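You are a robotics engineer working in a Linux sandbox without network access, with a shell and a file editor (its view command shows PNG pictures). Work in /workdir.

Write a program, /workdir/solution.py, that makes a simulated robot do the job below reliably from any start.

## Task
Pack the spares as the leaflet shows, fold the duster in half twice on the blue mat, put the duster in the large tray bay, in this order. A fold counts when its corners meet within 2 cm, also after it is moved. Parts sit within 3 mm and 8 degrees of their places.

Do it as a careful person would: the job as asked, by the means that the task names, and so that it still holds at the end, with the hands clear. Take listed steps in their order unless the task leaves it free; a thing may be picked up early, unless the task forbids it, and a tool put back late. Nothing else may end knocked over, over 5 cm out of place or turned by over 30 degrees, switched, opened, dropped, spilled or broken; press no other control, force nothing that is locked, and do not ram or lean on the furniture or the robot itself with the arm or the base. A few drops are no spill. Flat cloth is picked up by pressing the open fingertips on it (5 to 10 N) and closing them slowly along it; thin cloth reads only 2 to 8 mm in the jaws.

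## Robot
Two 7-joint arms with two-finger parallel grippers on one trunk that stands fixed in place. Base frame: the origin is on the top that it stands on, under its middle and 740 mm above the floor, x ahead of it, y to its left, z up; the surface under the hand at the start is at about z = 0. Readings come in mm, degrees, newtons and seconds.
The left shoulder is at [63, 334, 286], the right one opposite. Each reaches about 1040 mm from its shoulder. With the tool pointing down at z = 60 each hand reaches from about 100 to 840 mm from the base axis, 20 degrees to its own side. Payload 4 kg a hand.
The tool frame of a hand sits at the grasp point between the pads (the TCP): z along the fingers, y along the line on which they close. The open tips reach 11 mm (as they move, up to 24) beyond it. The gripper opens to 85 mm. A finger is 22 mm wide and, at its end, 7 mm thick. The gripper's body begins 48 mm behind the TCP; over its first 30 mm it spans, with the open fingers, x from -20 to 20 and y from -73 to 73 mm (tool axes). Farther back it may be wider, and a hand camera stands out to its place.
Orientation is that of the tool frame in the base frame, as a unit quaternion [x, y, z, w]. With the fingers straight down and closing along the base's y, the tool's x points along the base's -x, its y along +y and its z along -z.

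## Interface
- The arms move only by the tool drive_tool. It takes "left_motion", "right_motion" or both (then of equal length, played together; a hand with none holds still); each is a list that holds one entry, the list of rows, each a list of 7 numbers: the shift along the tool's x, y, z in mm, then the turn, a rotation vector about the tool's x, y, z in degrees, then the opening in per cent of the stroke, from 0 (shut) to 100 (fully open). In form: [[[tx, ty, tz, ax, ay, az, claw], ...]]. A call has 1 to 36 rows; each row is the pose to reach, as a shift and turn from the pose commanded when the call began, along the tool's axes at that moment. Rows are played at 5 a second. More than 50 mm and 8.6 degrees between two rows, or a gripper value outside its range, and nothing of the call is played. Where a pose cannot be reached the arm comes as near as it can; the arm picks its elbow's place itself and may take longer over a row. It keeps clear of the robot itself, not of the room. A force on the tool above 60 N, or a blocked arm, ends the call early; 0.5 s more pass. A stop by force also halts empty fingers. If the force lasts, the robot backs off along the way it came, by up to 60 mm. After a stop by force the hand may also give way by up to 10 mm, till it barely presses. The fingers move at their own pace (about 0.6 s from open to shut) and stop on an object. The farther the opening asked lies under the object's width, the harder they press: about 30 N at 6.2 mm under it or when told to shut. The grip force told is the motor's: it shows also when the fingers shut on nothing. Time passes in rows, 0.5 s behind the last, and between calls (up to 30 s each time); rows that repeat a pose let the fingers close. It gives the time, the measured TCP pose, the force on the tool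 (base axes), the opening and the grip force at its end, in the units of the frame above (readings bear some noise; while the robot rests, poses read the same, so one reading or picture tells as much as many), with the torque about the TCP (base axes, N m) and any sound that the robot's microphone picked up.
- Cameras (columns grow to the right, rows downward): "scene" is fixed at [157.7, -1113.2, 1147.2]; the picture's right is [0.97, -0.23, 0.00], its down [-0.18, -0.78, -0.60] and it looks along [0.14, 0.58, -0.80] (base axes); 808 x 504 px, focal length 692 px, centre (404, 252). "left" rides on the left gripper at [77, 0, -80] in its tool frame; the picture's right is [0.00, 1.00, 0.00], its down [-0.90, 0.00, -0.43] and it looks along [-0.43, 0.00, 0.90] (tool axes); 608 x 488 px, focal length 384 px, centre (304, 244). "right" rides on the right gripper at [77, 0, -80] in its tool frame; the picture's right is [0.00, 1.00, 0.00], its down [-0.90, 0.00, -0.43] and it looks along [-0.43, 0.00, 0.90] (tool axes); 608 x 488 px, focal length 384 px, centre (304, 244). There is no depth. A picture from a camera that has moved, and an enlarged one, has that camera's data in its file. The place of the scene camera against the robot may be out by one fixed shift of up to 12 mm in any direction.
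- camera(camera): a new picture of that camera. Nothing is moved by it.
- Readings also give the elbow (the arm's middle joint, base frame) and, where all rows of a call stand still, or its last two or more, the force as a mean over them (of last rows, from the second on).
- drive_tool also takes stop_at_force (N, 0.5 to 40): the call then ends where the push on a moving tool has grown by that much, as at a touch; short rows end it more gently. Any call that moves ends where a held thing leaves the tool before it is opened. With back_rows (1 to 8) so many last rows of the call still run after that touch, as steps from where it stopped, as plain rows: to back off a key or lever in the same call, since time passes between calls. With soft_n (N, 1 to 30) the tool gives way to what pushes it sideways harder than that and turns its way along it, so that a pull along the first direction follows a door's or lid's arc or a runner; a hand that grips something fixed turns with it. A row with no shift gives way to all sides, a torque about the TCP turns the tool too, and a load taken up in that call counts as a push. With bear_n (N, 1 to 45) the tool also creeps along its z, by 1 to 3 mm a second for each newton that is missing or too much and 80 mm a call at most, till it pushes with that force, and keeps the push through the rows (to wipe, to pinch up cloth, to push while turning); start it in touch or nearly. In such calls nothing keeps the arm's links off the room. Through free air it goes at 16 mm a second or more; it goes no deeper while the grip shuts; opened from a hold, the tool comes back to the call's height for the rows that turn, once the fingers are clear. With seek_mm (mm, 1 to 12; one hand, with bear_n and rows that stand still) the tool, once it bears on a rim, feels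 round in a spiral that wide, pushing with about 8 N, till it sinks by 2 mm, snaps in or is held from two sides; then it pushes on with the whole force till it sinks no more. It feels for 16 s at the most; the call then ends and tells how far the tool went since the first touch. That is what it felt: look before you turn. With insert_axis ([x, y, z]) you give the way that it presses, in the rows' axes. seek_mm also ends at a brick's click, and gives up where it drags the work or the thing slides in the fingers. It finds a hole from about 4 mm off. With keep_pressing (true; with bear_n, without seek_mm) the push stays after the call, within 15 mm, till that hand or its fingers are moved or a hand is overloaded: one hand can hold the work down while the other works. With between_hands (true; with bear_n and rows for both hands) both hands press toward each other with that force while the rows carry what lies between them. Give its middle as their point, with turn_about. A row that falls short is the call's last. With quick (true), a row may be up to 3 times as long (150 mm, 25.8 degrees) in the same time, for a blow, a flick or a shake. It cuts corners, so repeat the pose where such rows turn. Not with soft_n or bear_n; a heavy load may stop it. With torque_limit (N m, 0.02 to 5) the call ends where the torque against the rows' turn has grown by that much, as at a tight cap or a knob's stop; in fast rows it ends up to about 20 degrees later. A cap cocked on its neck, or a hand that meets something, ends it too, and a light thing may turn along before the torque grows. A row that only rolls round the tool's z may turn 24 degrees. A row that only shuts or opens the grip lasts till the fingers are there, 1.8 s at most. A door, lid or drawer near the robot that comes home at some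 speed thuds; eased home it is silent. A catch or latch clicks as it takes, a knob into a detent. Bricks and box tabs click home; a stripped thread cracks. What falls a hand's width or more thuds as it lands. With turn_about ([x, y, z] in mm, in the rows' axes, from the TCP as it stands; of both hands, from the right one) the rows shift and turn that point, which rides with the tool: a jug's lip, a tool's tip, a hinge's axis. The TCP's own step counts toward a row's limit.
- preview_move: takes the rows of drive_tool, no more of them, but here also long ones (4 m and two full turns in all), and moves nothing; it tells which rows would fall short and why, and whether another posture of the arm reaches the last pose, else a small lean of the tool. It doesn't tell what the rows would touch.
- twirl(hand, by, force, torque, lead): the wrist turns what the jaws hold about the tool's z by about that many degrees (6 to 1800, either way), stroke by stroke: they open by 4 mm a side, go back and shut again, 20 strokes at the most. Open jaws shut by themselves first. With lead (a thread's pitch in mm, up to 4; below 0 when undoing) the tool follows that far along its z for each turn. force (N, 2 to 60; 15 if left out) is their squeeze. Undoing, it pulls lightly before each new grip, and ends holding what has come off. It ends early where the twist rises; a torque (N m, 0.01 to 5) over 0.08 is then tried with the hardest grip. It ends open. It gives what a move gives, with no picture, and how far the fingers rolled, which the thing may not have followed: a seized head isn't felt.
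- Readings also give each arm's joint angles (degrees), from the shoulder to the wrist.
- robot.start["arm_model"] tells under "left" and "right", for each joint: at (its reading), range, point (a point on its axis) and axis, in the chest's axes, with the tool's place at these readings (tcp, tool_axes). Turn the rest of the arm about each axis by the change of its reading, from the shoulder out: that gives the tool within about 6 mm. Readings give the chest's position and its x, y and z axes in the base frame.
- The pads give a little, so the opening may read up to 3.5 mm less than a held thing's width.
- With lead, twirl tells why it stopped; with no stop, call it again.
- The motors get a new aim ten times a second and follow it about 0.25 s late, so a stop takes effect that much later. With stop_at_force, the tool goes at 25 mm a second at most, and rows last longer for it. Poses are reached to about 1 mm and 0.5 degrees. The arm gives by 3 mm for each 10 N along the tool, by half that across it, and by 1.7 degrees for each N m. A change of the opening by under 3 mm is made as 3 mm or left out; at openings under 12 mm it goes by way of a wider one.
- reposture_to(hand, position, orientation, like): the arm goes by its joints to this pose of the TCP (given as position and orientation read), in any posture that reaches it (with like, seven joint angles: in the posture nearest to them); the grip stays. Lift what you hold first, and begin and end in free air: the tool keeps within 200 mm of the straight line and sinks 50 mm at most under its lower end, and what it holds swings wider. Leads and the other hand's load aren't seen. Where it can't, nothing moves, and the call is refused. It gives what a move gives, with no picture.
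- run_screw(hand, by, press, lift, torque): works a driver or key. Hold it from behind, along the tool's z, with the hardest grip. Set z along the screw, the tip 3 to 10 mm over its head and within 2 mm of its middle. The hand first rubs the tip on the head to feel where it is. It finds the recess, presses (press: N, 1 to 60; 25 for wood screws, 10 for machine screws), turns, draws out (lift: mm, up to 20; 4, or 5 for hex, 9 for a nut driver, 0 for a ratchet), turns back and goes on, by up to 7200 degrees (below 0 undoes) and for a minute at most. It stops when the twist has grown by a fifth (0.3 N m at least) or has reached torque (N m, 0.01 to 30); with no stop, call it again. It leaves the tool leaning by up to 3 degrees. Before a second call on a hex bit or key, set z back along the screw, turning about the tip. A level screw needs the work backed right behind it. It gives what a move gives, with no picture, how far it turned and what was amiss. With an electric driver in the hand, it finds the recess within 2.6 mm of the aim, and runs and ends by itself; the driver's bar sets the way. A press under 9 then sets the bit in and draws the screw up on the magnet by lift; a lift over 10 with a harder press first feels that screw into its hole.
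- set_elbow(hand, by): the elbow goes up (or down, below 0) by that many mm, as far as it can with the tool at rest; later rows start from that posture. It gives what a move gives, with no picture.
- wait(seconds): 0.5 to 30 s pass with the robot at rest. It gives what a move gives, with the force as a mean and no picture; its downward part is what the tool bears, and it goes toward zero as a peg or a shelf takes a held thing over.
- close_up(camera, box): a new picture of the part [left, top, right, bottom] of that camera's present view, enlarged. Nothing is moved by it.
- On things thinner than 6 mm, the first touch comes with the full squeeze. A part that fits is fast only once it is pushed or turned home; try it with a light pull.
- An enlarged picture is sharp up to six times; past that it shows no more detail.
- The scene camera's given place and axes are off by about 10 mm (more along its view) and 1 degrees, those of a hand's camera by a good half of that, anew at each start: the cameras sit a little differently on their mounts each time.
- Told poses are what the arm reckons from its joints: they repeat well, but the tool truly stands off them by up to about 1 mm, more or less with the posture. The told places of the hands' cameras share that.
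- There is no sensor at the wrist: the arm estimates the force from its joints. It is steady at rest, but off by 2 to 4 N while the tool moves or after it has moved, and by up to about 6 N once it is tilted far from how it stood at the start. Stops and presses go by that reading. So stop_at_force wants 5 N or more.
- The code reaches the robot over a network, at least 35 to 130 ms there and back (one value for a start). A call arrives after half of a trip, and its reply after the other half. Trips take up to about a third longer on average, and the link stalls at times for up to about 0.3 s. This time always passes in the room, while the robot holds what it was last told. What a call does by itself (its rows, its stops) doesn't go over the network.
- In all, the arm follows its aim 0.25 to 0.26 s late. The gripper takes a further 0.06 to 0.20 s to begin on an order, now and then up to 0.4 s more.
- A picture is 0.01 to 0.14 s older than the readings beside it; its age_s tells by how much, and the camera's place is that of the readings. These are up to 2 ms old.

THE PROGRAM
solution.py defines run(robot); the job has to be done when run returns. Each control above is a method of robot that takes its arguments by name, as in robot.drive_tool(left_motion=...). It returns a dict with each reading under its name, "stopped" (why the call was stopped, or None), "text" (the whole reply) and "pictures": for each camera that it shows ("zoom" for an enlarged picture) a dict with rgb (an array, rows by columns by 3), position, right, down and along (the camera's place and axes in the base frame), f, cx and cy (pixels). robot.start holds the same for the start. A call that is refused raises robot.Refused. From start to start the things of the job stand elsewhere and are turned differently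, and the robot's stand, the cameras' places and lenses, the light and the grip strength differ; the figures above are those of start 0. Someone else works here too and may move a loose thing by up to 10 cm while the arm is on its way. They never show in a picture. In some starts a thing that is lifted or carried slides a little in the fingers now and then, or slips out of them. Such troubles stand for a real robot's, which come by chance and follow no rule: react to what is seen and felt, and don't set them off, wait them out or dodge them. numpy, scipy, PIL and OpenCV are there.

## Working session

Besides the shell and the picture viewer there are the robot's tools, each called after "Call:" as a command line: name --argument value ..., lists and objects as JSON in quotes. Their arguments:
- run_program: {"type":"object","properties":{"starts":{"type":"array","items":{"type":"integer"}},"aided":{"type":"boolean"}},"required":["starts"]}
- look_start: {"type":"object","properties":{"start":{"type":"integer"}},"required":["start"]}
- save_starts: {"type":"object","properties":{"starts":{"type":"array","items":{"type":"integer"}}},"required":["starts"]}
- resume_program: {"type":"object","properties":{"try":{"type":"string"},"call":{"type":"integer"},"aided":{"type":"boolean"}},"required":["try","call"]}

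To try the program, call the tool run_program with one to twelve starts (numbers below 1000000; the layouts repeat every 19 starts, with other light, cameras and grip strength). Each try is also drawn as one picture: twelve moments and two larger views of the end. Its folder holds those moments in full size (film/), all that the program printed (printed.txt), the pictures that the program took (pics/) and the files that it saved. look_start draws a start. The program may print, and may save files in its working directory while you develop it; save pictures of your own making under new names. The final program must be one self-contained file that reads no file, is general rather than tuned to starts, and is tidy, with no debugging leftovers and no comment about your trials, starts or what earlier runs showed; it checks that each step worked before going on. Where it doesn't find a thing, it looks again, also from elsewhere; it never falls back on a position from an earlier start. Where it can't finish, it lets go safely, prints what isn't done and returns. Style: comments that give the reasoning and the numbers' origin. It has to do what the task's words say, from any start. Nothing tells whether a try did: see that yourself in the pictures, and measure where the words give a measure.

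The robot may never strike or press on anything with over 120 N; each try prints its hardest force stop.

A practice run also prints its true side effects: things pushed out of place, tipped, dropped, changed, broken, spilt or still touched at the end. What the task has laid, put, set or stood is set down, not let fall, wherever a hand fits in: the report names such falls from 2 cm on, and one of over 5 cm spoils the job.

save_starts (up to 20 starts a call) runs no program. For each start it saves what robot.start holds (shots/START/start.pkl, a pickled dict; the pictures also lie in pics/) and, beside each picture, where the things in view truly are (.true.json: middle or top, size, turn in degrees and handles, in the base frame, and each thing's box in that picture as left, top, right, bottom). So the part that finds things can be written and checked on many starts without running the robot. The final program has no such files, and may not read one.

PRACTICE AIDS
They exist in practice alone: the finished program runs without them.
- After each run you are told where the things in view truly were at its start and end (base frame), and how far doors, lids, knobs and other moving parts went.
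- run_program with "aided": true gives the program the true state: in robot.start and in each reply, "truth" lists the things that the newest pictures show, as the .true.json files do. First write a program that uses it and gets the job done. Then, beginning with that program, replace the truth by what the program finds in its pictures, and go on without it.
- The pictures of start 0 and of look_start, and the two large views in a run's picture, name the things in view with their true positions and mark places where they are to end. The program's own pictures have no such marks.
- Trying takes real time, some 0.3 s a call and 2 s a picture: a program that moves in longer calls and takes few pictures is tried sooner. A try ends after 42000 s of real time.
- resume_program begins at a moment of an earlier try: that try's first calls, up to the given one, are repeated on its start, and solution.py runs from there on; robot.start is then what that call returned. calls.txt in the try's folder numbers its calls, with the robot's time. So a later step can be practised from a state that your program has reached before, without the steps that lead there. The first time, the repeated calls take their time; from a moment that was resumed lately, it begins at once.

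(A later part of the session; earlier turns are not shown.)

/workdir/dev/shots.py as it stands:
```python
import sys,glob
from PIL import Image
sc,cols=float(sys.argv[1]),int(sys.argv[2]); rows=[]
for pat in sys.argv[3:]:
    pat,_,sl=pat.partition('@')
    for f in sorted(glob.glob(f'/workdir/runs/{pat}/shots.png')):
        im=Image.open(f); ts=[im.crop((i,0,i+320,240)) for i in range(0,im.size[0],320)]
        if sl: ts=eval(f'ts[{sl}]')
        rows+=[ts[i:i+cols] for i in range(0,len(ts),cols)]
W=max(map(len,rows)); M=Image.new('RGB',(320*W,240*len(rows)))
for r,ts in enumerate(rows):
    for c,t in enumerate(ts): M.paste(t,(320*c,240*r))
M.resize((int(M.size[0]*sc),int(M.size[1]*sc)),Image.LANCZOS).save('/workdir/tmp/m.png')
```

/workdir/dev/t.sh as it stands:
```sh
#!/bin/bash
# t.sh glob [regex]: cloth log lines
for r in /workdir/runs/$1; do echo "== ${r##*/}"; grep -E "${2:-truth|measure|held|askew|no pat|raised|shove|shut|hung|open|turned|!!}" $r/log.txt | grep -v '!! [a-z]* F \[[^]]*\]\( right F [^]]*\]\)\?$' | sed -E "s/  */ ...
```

```bash
cd /workdir; bash dev/t.sh "139_*" 'tips|shoved|down|!!' 130; bash dev/t.sh "14[0-2]_*" 'tips|shoved|down|!!' 130; python3 dev/shots.py 0.7 3 '139_*' '14[0-2]_*'
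```

```text
== 139_start0
[157] shoved 56 1.24 7.3 6.4
[163] tips held 4.5 -1,-2,35 1,-1,24 1,-8,18 3,-6,10 |26
[168] tips open 37,-6,22 31,2,12 36,-10,5 29,-7,5 |19
[174] tips pressed 5,-3,13 -5,-1,9 5,-11,5 -4,-12,5 |15
[181] tips patted 7,-2,13 -5,0,10 7,-10,5 -4,-15,5 |18
== 140_start6
[211] shoved 56 1.44 8.2 7.1
[217] tips held 4.8 -5,-22,40 -1,-11,43 2,2,15 2,1,12 |36
[222] tips open 33,-20,33 47,-10,22 47,-0,12 39,-1,6 |34
[228] tips pressed 2,-17,32 13,-9,18 7,-4,5 -1,-2,7 |30
[235] tips patted 3,-13,25 20,1,13 18,8,5 7,9,5 |33
== 141_start0
[157] shoved 52 0.92 4.8 4.8
[163] tips held 4.5 -3,-5,50 -2,-5,31 0,-4,21 1,-5,14 |36
[168] tips open 43,-4,21 30,-2,15 43,-4,12 29,-7,5 |21
[174] tips pressed 13,-4,12 0,-3,10 14,-6,5 -5,-8,5 |20
[181] tips patted 13,-4,11 -1,-3,10 15,-7,5 -5,-8,5 |20
== 142_start0
[157] shoved 60 1.06 7.6 6.7
[163] tips held 4.8 -2,-2,57 -1,-6,28 1,-10,17 2,-5,12 |45
[168] tips open 48,-5,30 37,-6,16 42,-11,5 38,-7,5 |27
[174] tips pressed 18,-4,16 8,-5,11 21,-9,7 21,-9,5 |15
[181] tips patted 17,-7,13 7,-6,11 21,-11,7 21,-10,5 |16
```

View /workdir/tmp/m.png

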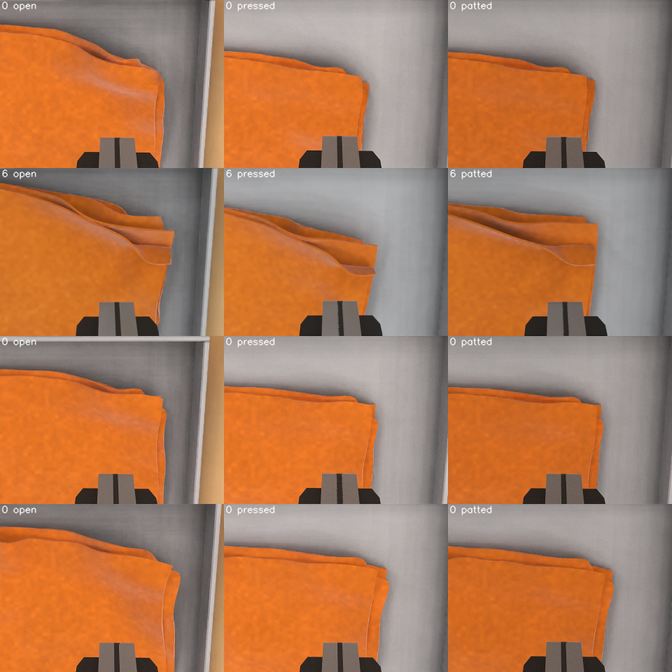

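```bash
cd /workdir
cat dev/tiles.py; python3 dev/tiles.py 0.75 10 '047_*'; bash dev/t.sh '047_*' 'flat\?|drag|tail|pinched' 90 | head -70
```

```text
import sys,glob
from PIL import Image
# tiles.py scale cols glob.. : one row (or more) per run
sc,cols=float(sys.argv[1]),int(sys.argv[2]); rows=[]
for pat in sys.argv[3:]:
    pat,_,sl=pat.partition('@')
    for f in sorted(glob.glob(f'/workdir/runs/{pat}/tiles.png')):
        im=Image.open(f); ts=[im.crop((i,0,i+210,230)) for i in range(0,im.size[0],210)]
        if sl: ts=eval(f'ts[{sl}]')
        rows+=[ts[i:i+cols] for i in range(0,len(ts),cols)]
W=max(map(len,rows)); M=Image.new('RGB',(210*W,230*len(rows)))
for r,ts in enumerate(rows):
    for c,t in enumerate(ts): M.paste(t,(210*c,230*r))
M.resize((int(M.size[0]*sc),int(M.size[1]*sc)),Image.LANCZOS).save('/workdir/tmp/m.png')
== 047_start0
[31] flat? 0.23 [174 109 172 133] [31 29 30 3] 32 0.32
[33] drag left [3.9 60] 56.91
[38] pinched ('l', 29, 2.5)
[43] tail [36 79] 110 7.5
[49] pinched ('r', 29, 3.6)
[58] flat? 0.47 [165 227 279 211] [2.7 33 3.5 25] 15 0.72
[67] pinched ('l', 33, 2.5) ('r', 28, 1.7)
[75] flat? 1.01 [261 276 272 272] [4.3 2.7 7.3 2] 7.87 0.96
[82] pinched ('l', 28, 3.9) ('r', 29, 2.8)
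[96] pinched ('r', 29, 5.6)
[109] pinched ('r', 30, 9.2)
== 047_start13
[31] flat? 0.22 [176 107 165 130] [30 29 25 3] 33 0.3
[33] drag left [33 89] 128.67
[38] pinched ('l', 30, 6.4)
[43] tail [35 96] 93 0
[49] pinched ('r', 30, 3.2)
[58] flat? 0.72 [202 216 246 278] [9.5 1. 25 11] 19 0.81
[67] pinched ('l', 28, 2.4) ('r', 27, 2.0)
[75] flat? 0.97 [258 256 275 277] [1.2 11 1.6 22] 14 0.93
[84] pinched ('l', 28, 6.4) ('r', 25, 3.6)
[92] flat? 0.98 [260 270 277 265] [0.8 9.2 7.8 17] 12 0.95
[100] pinched ('l', 29, 3.2) ('r', 29, 2.4)
[108] flat? 1.01 [274 271 270 275] [16 1.4 9.9 10] 11 0.95
[117] pinched ('l', 28, 4.0) ('r', 25, 0.0)
[122] flat? 1.01 [275 269 273 274] [10 4.4 8.7 7] 8.23 0.95
[130] pinched ('l', 29, 2.0) ('r', 29, 2.0)
[144] pinched ('r', 28, 10.8)
[157] pinched ('r', 30, 6.8)
== 047_start14
[31] flat? 0.22 [174 109 170 131] [31 29 29 3] 33 0.31
[33] drag left [2.3 60] 58.11
[38] pinched ('l', 30, 3.5)
[43] tail [52 79] 150 10
[49] pinched ('r', 30, 2.6)
[58] flat? 0.44 [433 57 261 250] [8.1 113 60 0] 20 0.76
[67] pinched ('l', 30, 4.5) ('r', 24, 2.9)
[77] flat? 0.35 [130 261 174 161] [9.3 27 13 16] 17 0.62
[86] pinched ('l', 30, 4.8) ('r', 33, 3.5)
[95] flat? 0.75 [235 269 178 265] [9.3 2.1 0.5 1] 16 0.87
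[104] pinched ('l', 28, 2.6) ('r', 30, 2.6)
[112] flat? 0.96 [275 257 263 275] [3. 25 6.5 2] 17 0.92
[121] pinched ('l', 28, 2.6) ('r', 28, 1.6)
[129] flat? 1.01 [275 268 271 276] [2.1 17 9.6 3] 11 0.96
[139] pinched ('l', 29, 4.5) ('r', 29, 1.9)
[147] flat? 0.99 [274 275 267 272] [5.4 3.2 24 3] 17 0.94
[156] pinched ('l', 28, 4.5) ('r', 28, 1.6)
== 047_start2
[31] flat? 0.23 [174 109 172 131] [31 29 30 3] 33 0.32
[33] drag left [2.3 60] 59.23
[38] pinched ('l', 29, 4.0)
[43] tail [33 92] 150 3
[49] pinched ('r', 29, 4.0)
[58] flat? 0.44 [183 236 253 181] [1.4 50 1.3 1] 19 0.71
[66] pinched ('l', 28, 0.0) ('r', 27, 2.5)
[71] flat? 0.44 [197 233 255 167] [0.7 47 0.1 4] 19 0.69
[79] pinched ('l', 29, 0.0) ('r', 28, 7.6)
[84] flat? 0.44 [6400 225 285 6027] [6056 37 0.6 29] 18 0.71
[86] drag left [-24 70] 137.59
[91] pinched ('l', 29, 4.3)
[96] tail [88 10] 56 16.5
[102] pinched ('r', 28, 33.1)
[110] flat? 0.36 [214 118 143 339] [51 1.6 19 25] 18 0.57
[118] pinched ('l', 28, 3.6) ('r', 32, 4.7)
[128] flat? 0.69 [257 292 205 168] [1.1 23 12 0] 24 0.87
[140] pinched ('l', 29, 4.0) ('r', 30, 8.3)
[149] flat? 0.79 [279 257 239 195] [2.4 2.3 8.7 14] 11 0.89
[159] pinched ('l', 28, 2.5) ('r', 30, 3.6)
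== 047_start4
```

View /workdir/tmp/m.png

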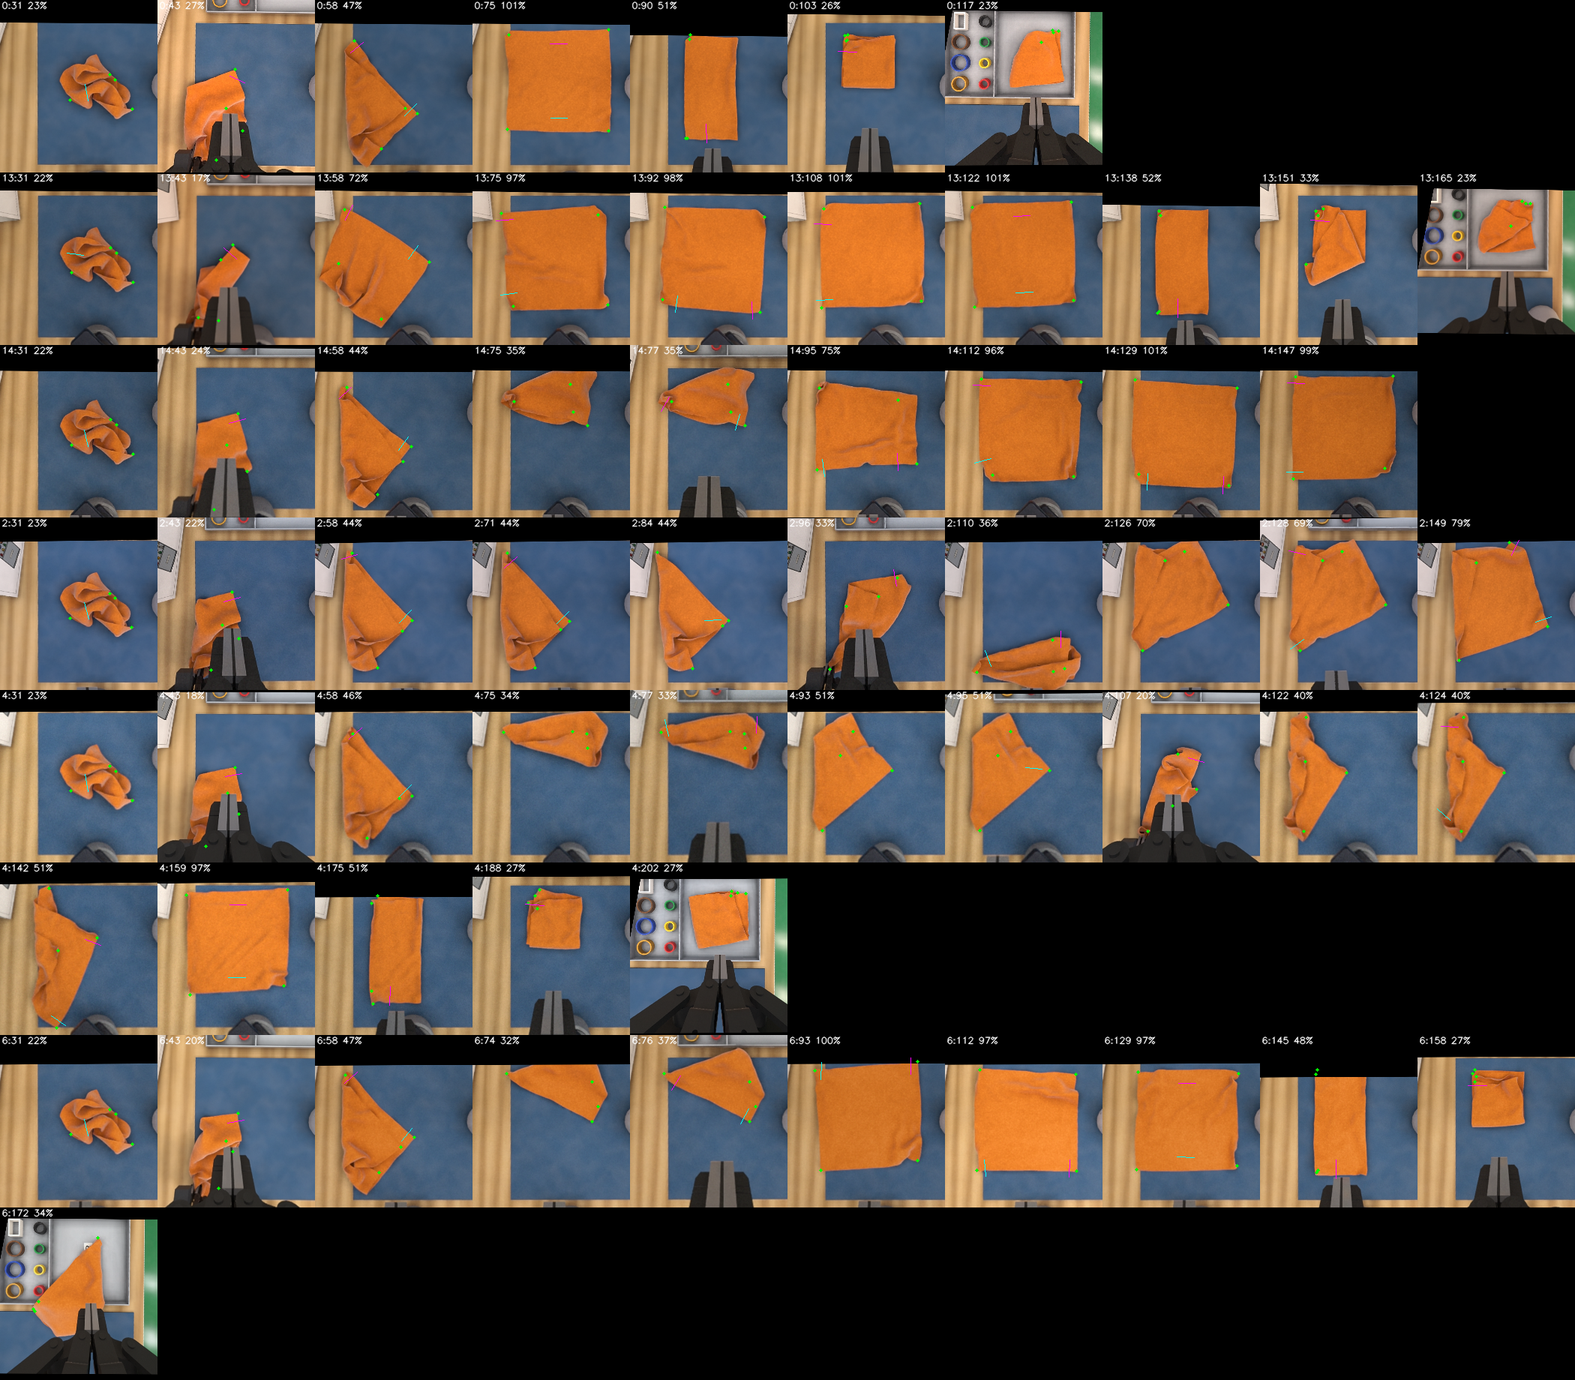

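```bash
cd /workdir; wc dev/src/*.py; cat dev/src/g_fold.py
```

```text
  118   754  5328 dev/src/a_head.py
  311  2391 18852 dev/src/b_see.py
  178  1044  9132 dev/src/c_move.py
  108   746  6011 dev/src/d_bench.py
  364  2704 21497 dev/src/e_pack.py
  136  1084  8232 dev/src/f_outline.py
  495  3747 29092 dev/src/g_fold.py
   10    12   145 dev/src/z_run.py
 1720 12482 98289 total


# --------------------------------------------------------------------------- the duster

CLOTH_TOP = MAT_TOP + 2.0
# Mat coordinates that leave room for both hands between the trunk, the right arm's foot, the leaflet and the tray.
RIGHT_HEM, NEAR_HEM, FAR_HEM = 160.0, -65.0, 205.0
LAYER = 0.85    # thickness of the cloth under a pressing finger
PINCH = 45.0    # opening from which flat cloth is gathered
INSET = 18.0    # from a corner to the middle of the fingers that hold it
OTHER = {"left": "right", "right": "left"}
ABREAST, WIDEST = 195.0, 285.0   # least and greatest distance of the hands side by side


class Folder:
    """Spreads the duster, folds it and lays it in the bay."""

    def __init__(self, bench):
        self.bench, self.arms, self.mat = bench, bench.arms, bench.mat
        self.yaw = self.mat.yaw + 180   # jaws across the line between the hands, cameras toward the tray
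        self.sure = []                  # places known to be the cloth's own corners
        self.used = []                  # places where it was last held
        self.drawn = None               # the way that it was last drawn over the mat

    # ---- looking

    def view_of(self, hand, place, height):
        """The outline from right above `place`. The camera is tipped so that it shows above the fingers."""
        pose = Pose.looking(at_height(place, 0) - self.mat.u * height * np.tan(np.radians(13)),
                            height / np.cos(np.radians(13)), self.yaw, 13)
        return Outline(self.bench.look(hand, pose), CLOTH_TOP)

    def survey(self, height=540.0, place=None):
        """The whole outline, wherever the duster has got to."""
        mat = self.mat
        place = mat(0, 70) if place is None else place
        self.bench.park("right")
        for hand, place in (("left", place), ("left", mat(-120, 120)), ("right", mat(300, 0)), ("left", mat(20, 250))):
            if hand == "right":
                self.bench.park("left")
            outline = self.view_of(hand, place, height)
            if outline.area and not outline.whole and np.hypot(*(outline.middle - place)[:2]) > 40:
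                outline = self.view_of(hand, outline.middle, 560)
            if outline.area:
                return outline
            self.bench.park(hand)
        raise Trouble("the duster was not found")

    # ---- taking hold

    def reach(self, hand, tips, yaw, gap=0.0, way=None):
        """The pose with the fingertips at `tips`, leaning toward `way` as much as the arm needs. By
        default that is along the fingers' width, so that both of them touch."""
        if way is None:
            way = heading(yaw) * np.sign(heading(yaw) @ (SHOULDER[hand] - tips))
        pose = Pose.of_tips(tips, yaw, 0 * UP, gap)
        for _ in range(3):
            pose = Pose.of_tips(tips, yaw, Pose(pose.place, yaw).eased(hand, way).lean, gap)
        return pose

    def strain(self, hand, grip):
        """How awkward a grip is, from 0 on; infinite if the hand would be too near the tray or the leaflet."""
        u, v = self.mat.local(grip.place)
        lean = np.linalg.norm(grip.lean)
        clear = u < 188 and v < (220 if u > -20 else 300) and lean < 36 and np.hypot(*grip.place[:2]) > 80
        return lean / 100 + max(abs(grip.yaw - 110) - 60, 0) / 200 if clear else np.inf

    def corner_grip(self, hand, outline, corner, toward):
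        """Jaws across the hem that runs from this corner toward the other hand, the outer finger off the cloth."""
        hem = unit(sum(corner.edges)) if corner.angle < 60 else max(corner.edges, key=lambda edge: edge @ toward)
        hem = hem if hem @ toward > 0.7 else toward
        frame = Frame(corner.place, bearing(hem))
        along, across = frame.local(outline.points).T
        under = across[(abs(along - INSET) < 8) & (abs(across) < 45)]
        side = np.sign(frame.v @ (outline.middle - corner.place))
        # 6 mm inside the hem; a tip that is narrower than the jaws is taken by its middle.
        if len(under) == 0:
            offset = 0.0
        elif np.ptp(under) > 6 and (abs(along - INSET)[abs(across) < 45] < 2).sum() > 5 and np.ptp(under) < 34:
            offset = (under.max() + under.min()) / 2
        else:
            offset = side * (np.percentile(side * under, 15) + 6)
        yaw = bearing(hem if hand == "left" else -hem) + 180
        return self.reach(hand, frame(INSET, offset, CLOTH_TOP), 135 + wrap(yaw - 135), PINCH)

    def holding(self, *hands):
        return all(self.arms.width(hand) > 1.0 for hand in hands)   # empty jaws read 0

    def pinch(self, grips):
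        """Press the open fingertips on the cloth and shut them slowly."""
        arms = self.arms
        if not arms.go(**{hand: grip.shifted(85 * UP) for hand, grip in grips.items()}):
            return False
        arms.go(15.0, **{hand: grip.shifted(18 * UP) for hand, grip in grips.items()})
        for hand in grips:
            for _ in range(2):
                if arms.force(hand)[2] < 3.5:
                    arms.touch(hand, arms.aim[hand].place[2] - grips[hand].place[2] + 9)
        for _ in range(3):   # cloth that slides from under a finger ends the call, as if it had been dropped
            wide = max(arms.width(hand) for hand in grips)
            if wide < 13 or arms.play({hand: [arms.aim[hand].but(gap=gap) for gap in closing(wide)] for hand in grips}, bear_n=7):
                break
        log("  pinched", *[(h[0], round(arms.measured(h).place[2]), arms.width(h)) for h in grips])
        return self.holding(*grips)

    def let_go(self, *hands, gap=36.0):
        self.arms.jaws(3, **{hand: gap for hand in hands})
        self.arms.lift(130, *hands, step=15.0)

    def ready(self):
        """Poses from which the hands can get to any grips side by side."""
        return {"left": Pose(self.mat(-80, 100, 220), self.yaw), "right": Pose(self.mat(160, 100, 220), self.yaw)}

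    def abreast(self, us, path):
        """Poses that take the fingertips of the hands, each at its u, along a path of (v, z)."""
        return {hand: [self.reach(hand, self.mat(u, v, z), self.yaw, way=-self.mat.v) for v, z in path] for hand, u in us.items()}

    def track(self, us, path, step=20.0):
        return self.arms.go(step, -self.mat.v, **self.abreast(us, path))

    def raising(self, grips, us, z):
        """Poses from two grips up to the height z over the mat's middle. The hands swing round each
        other, since on straight lines they could come too close."""
        starts = {hand: grip.shifted(60 * UP).but(gap=0.0) for hand, grip in grips.items()}
        ends = self.abreast(us, [(100, z)])
        rows = {hand: [starts[hand]] for hand in HANDS}
        for t in (0.25, 0.5, 0.75, 1.0):
            left, right = (starts[hand].toward(ends[hand][0], t) for hand in HANDS)
            line = right.place - left.place
            apart = unit(line) * max(us["right"] - us["left"] - np.linalg.norm(line), 0) / 2
            rows["left"].append(left.shifted(-apart).eased("left"))
            rows["right"].append(right.shifted(apart).eased("right"))
        return rows

    @staticmethod
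    def stations(grips, beyond):
        """The hands' u that keep their distance, with `beyond` mm of cloth outside the right one."""
        span = min(np.hypot(*(grips["right"].place - grips["left"].place)[:2]), WIDEST)
        return {"left": RIGHT_HEM - beyond - span, "right": RIGHT_HEM - beyond}

    # ---- spreading

    def rate(self, corner):
        def among(places):
            return any(np.hypot(*(corner.place - p)[:2]) < 35 for p in places)
        return corner.clean + 0.2 * (corner.angle < 100) + 0.4 * among(self.sure) - 0.3 * among(self.used)

    def best_pair(self, outline):
        """The two places most likely to be the ends of one hem, and the grips for them; None if there are none."""
        plans = []
        for left, right in outline.pairs():
            span = np.linalg.norm(right.place - left.place)
            toward = unit(right.place - left.place)
            # The arms can cross only a little. Two doubled corners would just keep the folds between them.
            if span > ABREAST + 2 * INSET and toward[1] < 0.5 and max(left.clean, right.clean) > 0.55:
                grips = {"left": self.corner_grip("left", outline, left, toward),
                         "right": self.corner_grip("right", outline, right, -toward)}
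                merit = self.rate(left) + self.rate(right) - sum(self.strain(*g) for g in grips.items())
                merit += (span < DUSTER + 15) * (0.3 + 0.5 * outline.straight(left.place, right.place))
                plans.append((merit, (left, right), grips))
        for merit, pair, grips in sorted((p for p in plans if p[0] > -np.inf), key=lambda plan: -plan[0])[:8]:
            up = self.raising(grips, self.stations(grips, INSET + pair[1].short), 290)
            if self.arms.can({hand: [self.ready()[hand], grip.shifted(85 * UP), grip] + up[hand] for hand, grip in grips.items()}):
                log(" pair", merit, *[c.clean for c in pair], *[c.short for c in pair], *[self.mat.local(g.place) for g in grips.values()],
                    *[round(g.yaw) for g in grips.values()], np.linalg.norm(grips["right"].lean))
                return pair, grips
            log(" cannot", merit, *[self.mat.local(g.place) for g in grips.values()])
        return None

    def lay_out(self, beyond, onward, stretch):
        """Hang the duster from both hands and lay it out toward the far (1) or near (-1) side of the mat."""
        mat, arms = self.mat, self.arms
        us = self.stations(arms.aim, beyond)
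        arms.go(25.0, **self.raising(arms.aim, us, 290))
        room = us["left"] - (us["right"] - WIDEST)
        if stretch and room > 15 and self.holding(*HANDS):
            # A stop at 5 N comes some 15 mm after the cloth is taut, as the arms give.
            arms.go(5.0, left=arms.aim["left"].shifted(-room * mat.u), stop_at_force=5)
            us["left"] = min(us["left"], mat.local(arms.aim["left"].place)[0] + 15)
            log("  taut", us["right"] - us["left"], arms.now["stopped"] and "stop", arms.force("left") @ mat.u)
        first, last = (NEAR_HEM - 10, FAR_HEM - 15) if onward > 0 else (FAR_HEM, NEAR_HEM + 15)
        self.track(us, [(first, 290), (first, 262)], 25.0)
        # If a hand loses the cloth the call ends; the other still has to lay it down.
        for _ in HANDS:
            if self.track(us, [(last - 70 * onward, 70), (last, 12)], 15.0):
                break
        log("  held", arms.width("left"), arms.width("right"))
        self.let_go(*HANDS)
        self.used = [mat(us["left"] - INSET, last + 15 * onward), mat(RIGHT_HEM, last + 15 * onward)]
        self.drawn = onward * mat.v

    def hang_out(self, outline, pair, grips):
        left, right = (corner.place for corner in pair)
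        # It leaves the jaws cleanly only if it trails on the side where it lay when they took it. That
        # matters once it is nearly flat; till then it is laid outward, where its next corners are best reached.
        beyond = np.cross(right - left, outline.middle - left)[2] > 0
        onward = -1 if beyond and outline.area > 0.7 * DUSTER ** 2 and min(c.clean for c in pair) > 0.6 else 1
        self.arms.go(**self.ready())
        self.sure, self.used = [], [left, right]
        if self.pinch(grips):
            self.lay_out(INSET + pair[1].short, onward, stretch=not outline.straight(left, right))
        else:
            self.let_go(*HANDS)

    def drag_out(self, outline):
        """Begin afresh: hang the duster from one hand by its top layer and draw it out along the mat. What
        trails farthest is a corner. Hung from that as well, it shows the next corner along a hem."""
        mat, arms = self.mat, self.arms
        plans = []
        for corner in outline.corners():
            inward = unit(sum(corner.edges))
            for hand in HANDS:
                grip = self.reach(hand, corner.place + 40 * inward, 135 + wrap(bearing(inward) - 45, 180), PINCH)
                plans.append((self.rate(corner) - self.strain(hand, grip) - (hand == "right"), hand, grip, corner))
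        for _, hand, grip, corner in sorted(plans, key=lambda plan: -plan[0]):
            self.bench.park("left" if hand == "right" else "right")
            if arms.can({hand: [grip.shifted(85 * UP), grip]}):
                break
        log(" drag", hand, mat.local(grip.place), grip.yaw)
        self.sure, self.used = [], [corner.place]
        if self.pinch({hand: grip}):
            start, end = (mat(150, 40, 400), mat(-140, 180, 40)) if hand == "left" else (mat(-90, 130, 400), mat(150, 110, 40))
            arms.lift(250, hand, step=25.0)
            arms.go(25.0, **{hand: Pose(start, self.yaw)})
            arms.go(20.0, **{hand: Pose(end, self.yaw)})
            self.used, self.drawn = [], unit(at_height(end - start, 0))
            if hand == "left" and self.holding(hand):
                outline = self.view_tail()
                tail = min(outline.corners() if outline.area else [], key=lambda c: c.place @ self.drawn, default=None)
                if tail is not None:
                    grip = self.corner_grip("right", outline, tail, unit(at_height(end - tail.place, 0)))
                    log(" tail", mat.local(grip.place), grip.yaw, np.linalg.norm(grip.lean))
                    if self.strain("right", grip) < np.inf and arms.can({"right": [grip.shifted(85 * UP), grip]}):
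                        if self.pinch({"right": grip}):
                            self.lay_out(INSET, 1, stretch=True)
                            self.sure = self.used[1:]
                            return
                        self.let_go("right")
        self.let_go(hand)

    def view_tail(self):
        return Outline(self.bench.look("right", Pose.looking(self.mat(20, 100), 420, self.yaw, 20)), CLOTH_TOP)

    def lies_flat(self, outline):
        quad = outline.quad(self.mat.yaw)
        short, bulge = outline.misfit(quad)
        log(" flat?", outline.area / DUSTER ** 2, lengths(quad), short, bulge, outline.flat.sum() / outline.area)
        return quad if outline.whole and np.all(abs(lengths(quad) - DUSTER) < 12) and short.max() < 12 and bulge < 14 else None

    def spread(self):
        """Lay the duster out again and again, each time by its best corners, until it lies flat. Gives its corners."""
        best, stale = 0.0, 0
        for _ in range(ROUNDS):
            outline = self.survey()
            if (quad := self.lies_flat(outline)) is not None:
                return quad
            if self.drawn is not None:   # what trails farthest lies farthest from the hands, and of a square that is a corner
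                self.sure.append(outline.points[np.argmin(outline.points @ self.drawn)])
                self.drawn = None
            open_part = outline.area / DUSTER ** 2
            best, stale = (open_part, 0) if open_part > min(best + 0.08, 0.8) else (best, stale + 1)
            if stale < 2 and (plan := self.best_pair(outline)) is not None:
                self.hang_out(outline, *plan)
            else:
                self.drag_out(outline)
                best, stale = 0.0, 0
        raise Trouble("the duster could not be spread flat")

    # ---- smoothing

    def pressing(self, hand, place, yaw, layers, *heights, floor=MAT_TOP):
        """Poses of the shut fingers at these heights over where they would press that many layers flat."""
        lean = np.linalg.norm(self.reach(hand, at_height(place, floor), yaw, way=-self.mat.v).lean)
        touch = floor + LAYER * layers + 7 * np.sin(np.radians(lean))   # leaning, they touch with an edge
        return [self.reach(hand, at_height(place, touch + z), yaw, way=-self.mat.v) for z in heights]

    def pat(self, hand, yaw, spots, layers, floor=MAT_TOP):
        """Press the shut fingers on each spot with about 10 N, which takes the creases of a grip out. They
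        come straight down: the cloth clings to them, so that any stroke would pleat it. False if out of reach."""
        # The last rows are short so as not to strike; 3 mm is what the arm gives at 10 N.
        rows = [pose for spot in spots for pose in self.pressing(hand, spot, yaw, layers, 22, 8, 2, -3, -3, 22, floor=floor)]
        over = rows[0].shifted(50 * UP)
        if not self.arms.can({hand: [over] + rows[3::6]}):
            return False
        self.arms.go(**{hand: over})
        self.arms.go(30.0, -self.mat.v, **{hand: rows})
        self.arms.lift(110, hand)
        return True

    def smooth(self, hand, pins, way, layers, floor=MAT_TOP):
        """Hold the cloth down at each pin with one finger and spread the other along `way`, just above it.
        That rolls out a hem that lies curled back. The hand leans so that only the first finger presses."""
        arms, yaw = self.arms, bearing(way) + 90

        def pose(pin, gap):
            lean = np.arcsin(P["float"] / (gap + 7))
            tips = at_height(pin, floor + LAYER * layers) + (gap / 2 + 7) * (np.cos(lean) * way + np.sin(lean) * UP)
            return Pose.of_tips(tips, 135 + wrap(yaw - 135), np.degrees(lean) * way, gap)
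        for pin in pins:
            rows = [pose(pin, gap) for gap in (16, *np.arange(16, STROKE + 1, 4.6))]
            arms.go(**{hand: rows[0].shifted(45 * UP)})
            arms.go(8.0, **{hand: [rows[0].shifted(z * UP) for z in (8, 2, -2)]})
            arms.play({hand: [row.shifted(-2 * UP) for row in rows] + [rows[-1].shifted(z * UP) for z in (8, 45)]})
        log("  smoothed", snap=1)

    def dress(self, quad, layers, *corners):
        """Pat these corners of the quad flat, from the inside out."""
        for k in corners:
            along, across = (unit(quad[j] - quad[k]) for j in (k ^ 1, 3 - k))
            spots = [quad[k] + u * along + v * across for v in (33, 19, 5) for u in (29, 9)]
            for hand, other, yaw in (("left", "right", self.yaw), ("left", "right", self.yaw + 180), ("right", "left", self.yaw)):
                self.bench.park(other)
                if self.pat(hand, yaw % 330, spots, layers):
                    break
                log("  no pat", k, hand, yaw)

    def corner(self, hand, quad, k, floor=0.0):
        """A close look at the far right (0) or far left (1) corner of a stack: where the top layer's corner
        is, and the one that shows farthest from it."""
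        frame = Frame(quad[k], bearing(quad[0] - quad[1]) + 90 * k)
        view = self.bench.look(hand, Pose.looking(frame(-50, -20, floor) if k else frame(-38, -38, floor), 230, self.yaw + 45 + 45 * k, 19))
        top, other = (frame(*p) for p in layers_at(view, frame))
        log("  corner", k, self.mat.local(top), self.mat.local(other), snap=view)
        return top, other

    def draw(self, start, way, layers):
        """Move the top layer by one finger. The others stay, as the mat holds better than cloth on cloth."""
        rows = (self.pressing("left", start, self.yaw, layers, 60, 8, 2, -1, -1)
                + self.pressing("left", start + way, self.yaw, layers, -1, -1, 22))
        self.arms.go(left=rows[0])
        self.arms.go(8.0, -self.mat.v, left=rows[1:])
        self.arms.lift(110, "left")

    def even_up(self, quad):
        """Draw the top layer's corners up to the bottom layer's. Cloth can be pulled but not pushed, which is
        why that layer was laid short. It moves like a sheet of paper: out as the fold rolls, and round, so that
        for each mm to the right its left corner goes 0.65 mm out and its right corner as much in."""
        frame, goals = Frame(quad[0], bearing(quad[0] - quad[1])), None
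        for _ in range(4):
            tops, others = zip(*(self.corner("left", quad, k) for k in (0, 1)))
            goals = goals or others
            right, left = frame.local(np.array(goals)) - frame.local(np.array(tops))
            # As the inner layer of the second fold, its left end will gain some 8 mm.
            aside = (right[0] + left[0] + P["gain"] + 0.65 * (left[1] - right[1])) / (2 + 2 * 0.65 ** 2)
            ways = [np.array([aside, max((left[1] + right[1]) / 2 - side * 0.65 * aside, 0)]) for side in (1, -1)]
            k = int(ways[1] @ (-1, 1) > ways[0] @ (1, 1))
            log(" even", right, left, *ways, k, snap=1)
            if ways[k] @ (1 - 2 * k, 1) < 4:
                break
            self.draw(tops[k] - 13 * (frame.v + (1 - 2 * k) * frame.u), frame(*ways[k]) - frame.centre, 2)

    # ---- folding

    def fold_once(self, quad):
        """Lift it by its midline, so that both halves hang equally long, and lay them toward the near side."""
        left, right = (quad[1] + quad[2]) / 2, (quad[0] + quad[3]) / 2
        along = unit(right - left)
        yaw, off = 135 + wrap(bearing(along) + 45), P["bias"] * np.cross(UP, along)
        grips = {"left": self.reach("left", left + 35 * along + off, yaw, PINCH), "right": self.reach("right", right - 35 * along + off, yaw, PINCH)}
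        self.arms.go(**self.ready())
        if self.pinch(grips):
            us = self.stations(self.arms.aim, 28)
            self.arms.go(15.0, **self.raising(self.arms.aim, us, 166))
            self.track(us, [(205, 166)])
            self.track(us, [(190, 136), (153, 101), (115, 61), (75, 26), (35, 12)], 12.0)
            log("  held", self.arms.width("left"), self.arms.width("right"))
        self.let_go(*HANDS, gap=34.0)

    def shove(self, hand, hem, inward, yaw, layers, depth):
        """Take all layers at a hem and raise them a little; False, with the hand clear, if one stayed
        behind. A pinch would gather only the top layer. Here one finger stands on the cloth, `depth` from
        the hem, and the other on the mat, and that one shoves the hems up to the first. The hand rolls as
        it shuts, so that both stay down on their two levels."""
        arms, step = self.arms, LAYER * layers

        def poses(depth, wide):
            return [Pose.of_tips(at_height(hem, MAT_TOP + step / 2) + (depth - max(gap, 8) / 2) * inward, 135 + wrap(yaw - 135),
                                 np.degrees(step / (max(gap, P["level"][layers]) + 7)) * inward + aside, gap) for gap in closing(wide)]
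        aside = self.reach(hand, at_height(hem + depth / 3 * inward, MAT_TOP), yaw, depth).lean * 1.15
        hem = hem + 7 * unit(aside) + 0 * UP
        rows = poses(depth, depth + 8)
        self.bench.park(OTHER[hand])
        if not arms.can({hand: [rows[0].shifted(60 * UP), rows[0], rows[-1]]}):
            log("  no shove")
            return 0
        arms.go(**{hand: rows[0].shifted(60 * UP)})
        arms.go(15.0, **{hand: rows[0].shifted((12 + np.linalg.norm(aside) / 5) * UP)})
        arms.touch(hand, 21)
        sunk = (arms.aim[hand].place - rows[0].place)[2] * UP
        for more in (9, 7, 0):
            arms.play({hand: [pose.shifted(sunk) for pose in rows]}, bear_n=12)
            shut, w = arms.aim[hand].but(gap=0.0), arms.width(hand)
            arms.go(3.0, **{hand: [shut.shifted(4 * UP)] * 3})
            log("  shoved", depth, sunk[2], w, arms.width(hand))
            # Jaws that stay wider than the doubled layers are propped open by a kink and grip only that.
            # A little more cloth between them tips it over.
            if arms.width(hand) < 2 * step + 2.2 or not more:
                break
            depth += more
            rows = poses(depth, more + 14)
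            arms.go(3.0, **{hand: [rows[0].shifted(sunk + 4 * UP), rows[0].shifted(sunk)]})
        arms.go(8.0, **{hand: [shut.shifted(3 * inward + 15 * UP), shut.shifted(20 * inward + 45 * UP)]})
        view, bare = self.bench.look(hand), Frame(hem + 12 * inward, bearing(inward))
        behind = view.plan(view.colour("orange"), bare, CLOTH_TOP, 4, 1.0).mean()
        log("  raised", arms.width(hand), behind, snap=view)
        if P["trust"] or behind < 0.3 and 1.0 < arms.width(hand):
            return depth
        arms.go(8.0, **{hand: [shut.shifted(3 * inward + 15 * UP), shut.shifted(2 * UP)]})
        self.unshove(hand, inward, depth)
        self.pat(hand, shut.yaw, [hem + d * inward for d in (depth - 10, depth / 2, 7)], layers)
        return False

    def unshove(self, hand, inward, depth):
        """Open by the outer finger alone, so that the hems spring back the way they were shoved."""
        held = self.arms.aim[hand]
        self.arms.play({hand: [held.shifted(-(gap - 4) / 2 * inward).but(gap=gap) for gap in np.linspace(14, depth, 4)]})
        self.arms.lift(110, hand, step=15.0)

    def fold_twice(self, outline, quad, attempt):
        """Turn the right end over onto the left one like a page. False if it wasn't got hold of."""
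        arms = self.arms
        share, depth = P["grips2"][attempt % 4]
        start, end = (share * far + (1 - share) * near for far, near in ((quad[0], quad[3]), (quad[1], quad[2])))
        along = unit(end - start)
        start = outline.edge(start, along)
        if not (depth := self.shove("left", start, along, bearing(along) + 90, 2, depth)):
            return False
        yaw, hinge = arms.aim["left"].yaw, at_height((start + end) / 2, 0)
        radius = (end - start) @ along / 2 - depth + 4
        # The fingers lean over with the page, so that the hem flops outward when they open.
        arms.go(12.0, left=[Pose.of_tips(hinge - (radius + P["long"] * t) * np.cos(np.pi * t) * along
                                         + (8 + P["z"] * t + P["arc"] * np.sin(np.pi * t)) * UP, yaw, -P["lean"] * t * along, 0.0)
                            for t in np.linspace(0, P["upto"], 9)[2:]])
        log("  held", arms.width("left"), snap=1)
        arms.jaws(2, left=P["open"])
        out = arms.aim["left"].but(lean=-P["lean2"] * along)
        arms.go(6.0, left=[out.shifted(P["out"] * along + P["up"] * UP), out.shifted((P["out"] + 5) * along + 60 * UP)])
        log("  turned", snap=1)
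        across = unit(quad[1] - quad[2])
        self.smooth("left", [quad[1] - P["pin"] * along - v * across for v in P["lanes"]], along, 4)
        self.pat("left", yaw, [quad[1] - u * along - v * across for u in (20, 4) for v in (67, 47, 27, 7)], 4)
        return True

    def put_away(self, outline, quad, attempt):
        """Take it by the hem that has all four corners at its end, so that they can't part, and lay it in the bay."""
        arms, tray = self.arms, self.bench.tray
        along = unit(quad[0] - quad[1])
        inward = np.cross(along, UP)
        aside, depth = P["grips4"][attempt % 4]
        if not (depth := self.shove("right", outline.edge(quad[1] + aside * along, inward), inward, bearing(along) + 180, 4, depth)):
            return False
        held = arms.aim["right"].but(lean=0 * UP)
        arms.go(15.0, right=[held.shifted(d * inward + z * UP) for d, z in ((15, 66), (25, 140))])
        log("  hung", arms.width("right"), snap=1)
        v = BAY_CENTRE[1] + (outline.middle - held.place) @ along   # the grip is off the middle
        arms.go(20.0, right=[Pose(tray(u, w, 200), tray.yaw + yaw) for u, w, yaw in ((-70, 10, 135), (-70, v, 90))])
        arms.go(12.0, -tray.u, right=[Pose(tray(u, v, z), tray.yaw + 90) for u, z in ((-70, 150), (-55, 120), (-15, 75), (77 - depth, 38))])
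        log("  held", arms.width("right"), snap=1)
        self.unshove("right", -tray.u, depth - 6)
        log("  open", snap=1)
        if P["iron"]:
            self.smooth("right", [tray(74 - P["pin"], v + aside - w) for w in (aside, 16)], tray.u, 4, TRAY_FLOOR)
        self.pat("right", tray.yaw + 90, [tray(u, v + w) for u in (35, 50, 65) for w in (0, aside / 2 - 5, aside - 7)], 4, TRAY_FLOOR)
        return True

    def measure(self, hand, place, height):
        self.bench.park("left" if hand == "right" else "right")
        outline = self.view_of(hand, place, height)
        quad = outline.quad(self.mat.yaw)
        log(" measure", lengths(quad), *outline.misfit(quad), outline.whole, show=True)
        return outline, quad

    def fold_and_stow(self):
        quad = self.spread()
        self.dress(quad, 1, 0, 3, 2, 1)
        self.fold_once(self.measure("left", quad.mean(axis=0), 540)[1])
        quad = self.measure("left", self.mat(45, 85), 460)[1]
        self.dress(quad, 2, 0, 1)
        self.even_up(quad)
        self.finish()

    def finish(self):
        any(self.fold_twice(*self.measure("left", self.mat(45, 85), 460), k) for k in range(4))
        any(self.put_away(*self.measure("left", self.mat(100, 85), 330), k) for k in range(4))
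        self.measure("right", self.bench.tray(*BAY_CENTRE), 300)


def closing(wide):
    """Openings for a slow pinch. Under 12 mm each step would go by way of a wider one, so the last stretch is one step."""
    return [wide, wide, wide, *np.arange(wide - 4, 12.5, -4), 0, 0, 0]


ROUNDS = 7
P = dict(step=0.85, gain=6, bias=0, level={2: 45, 4: 14}, trust=True, long=0, arc=70, z=10, lean=40, lean2=20, open=24.0, out=50, up=2, upto=1, iron=1, float=5.0, pin=88, lanes=(55, 16, 105),
         grips2=((0.66, 50), (0.5, 54), (0.6, 47), (0.5, 57)), grips4=((48, 53), (62, 56), (40, 52), (55, 58)))
```

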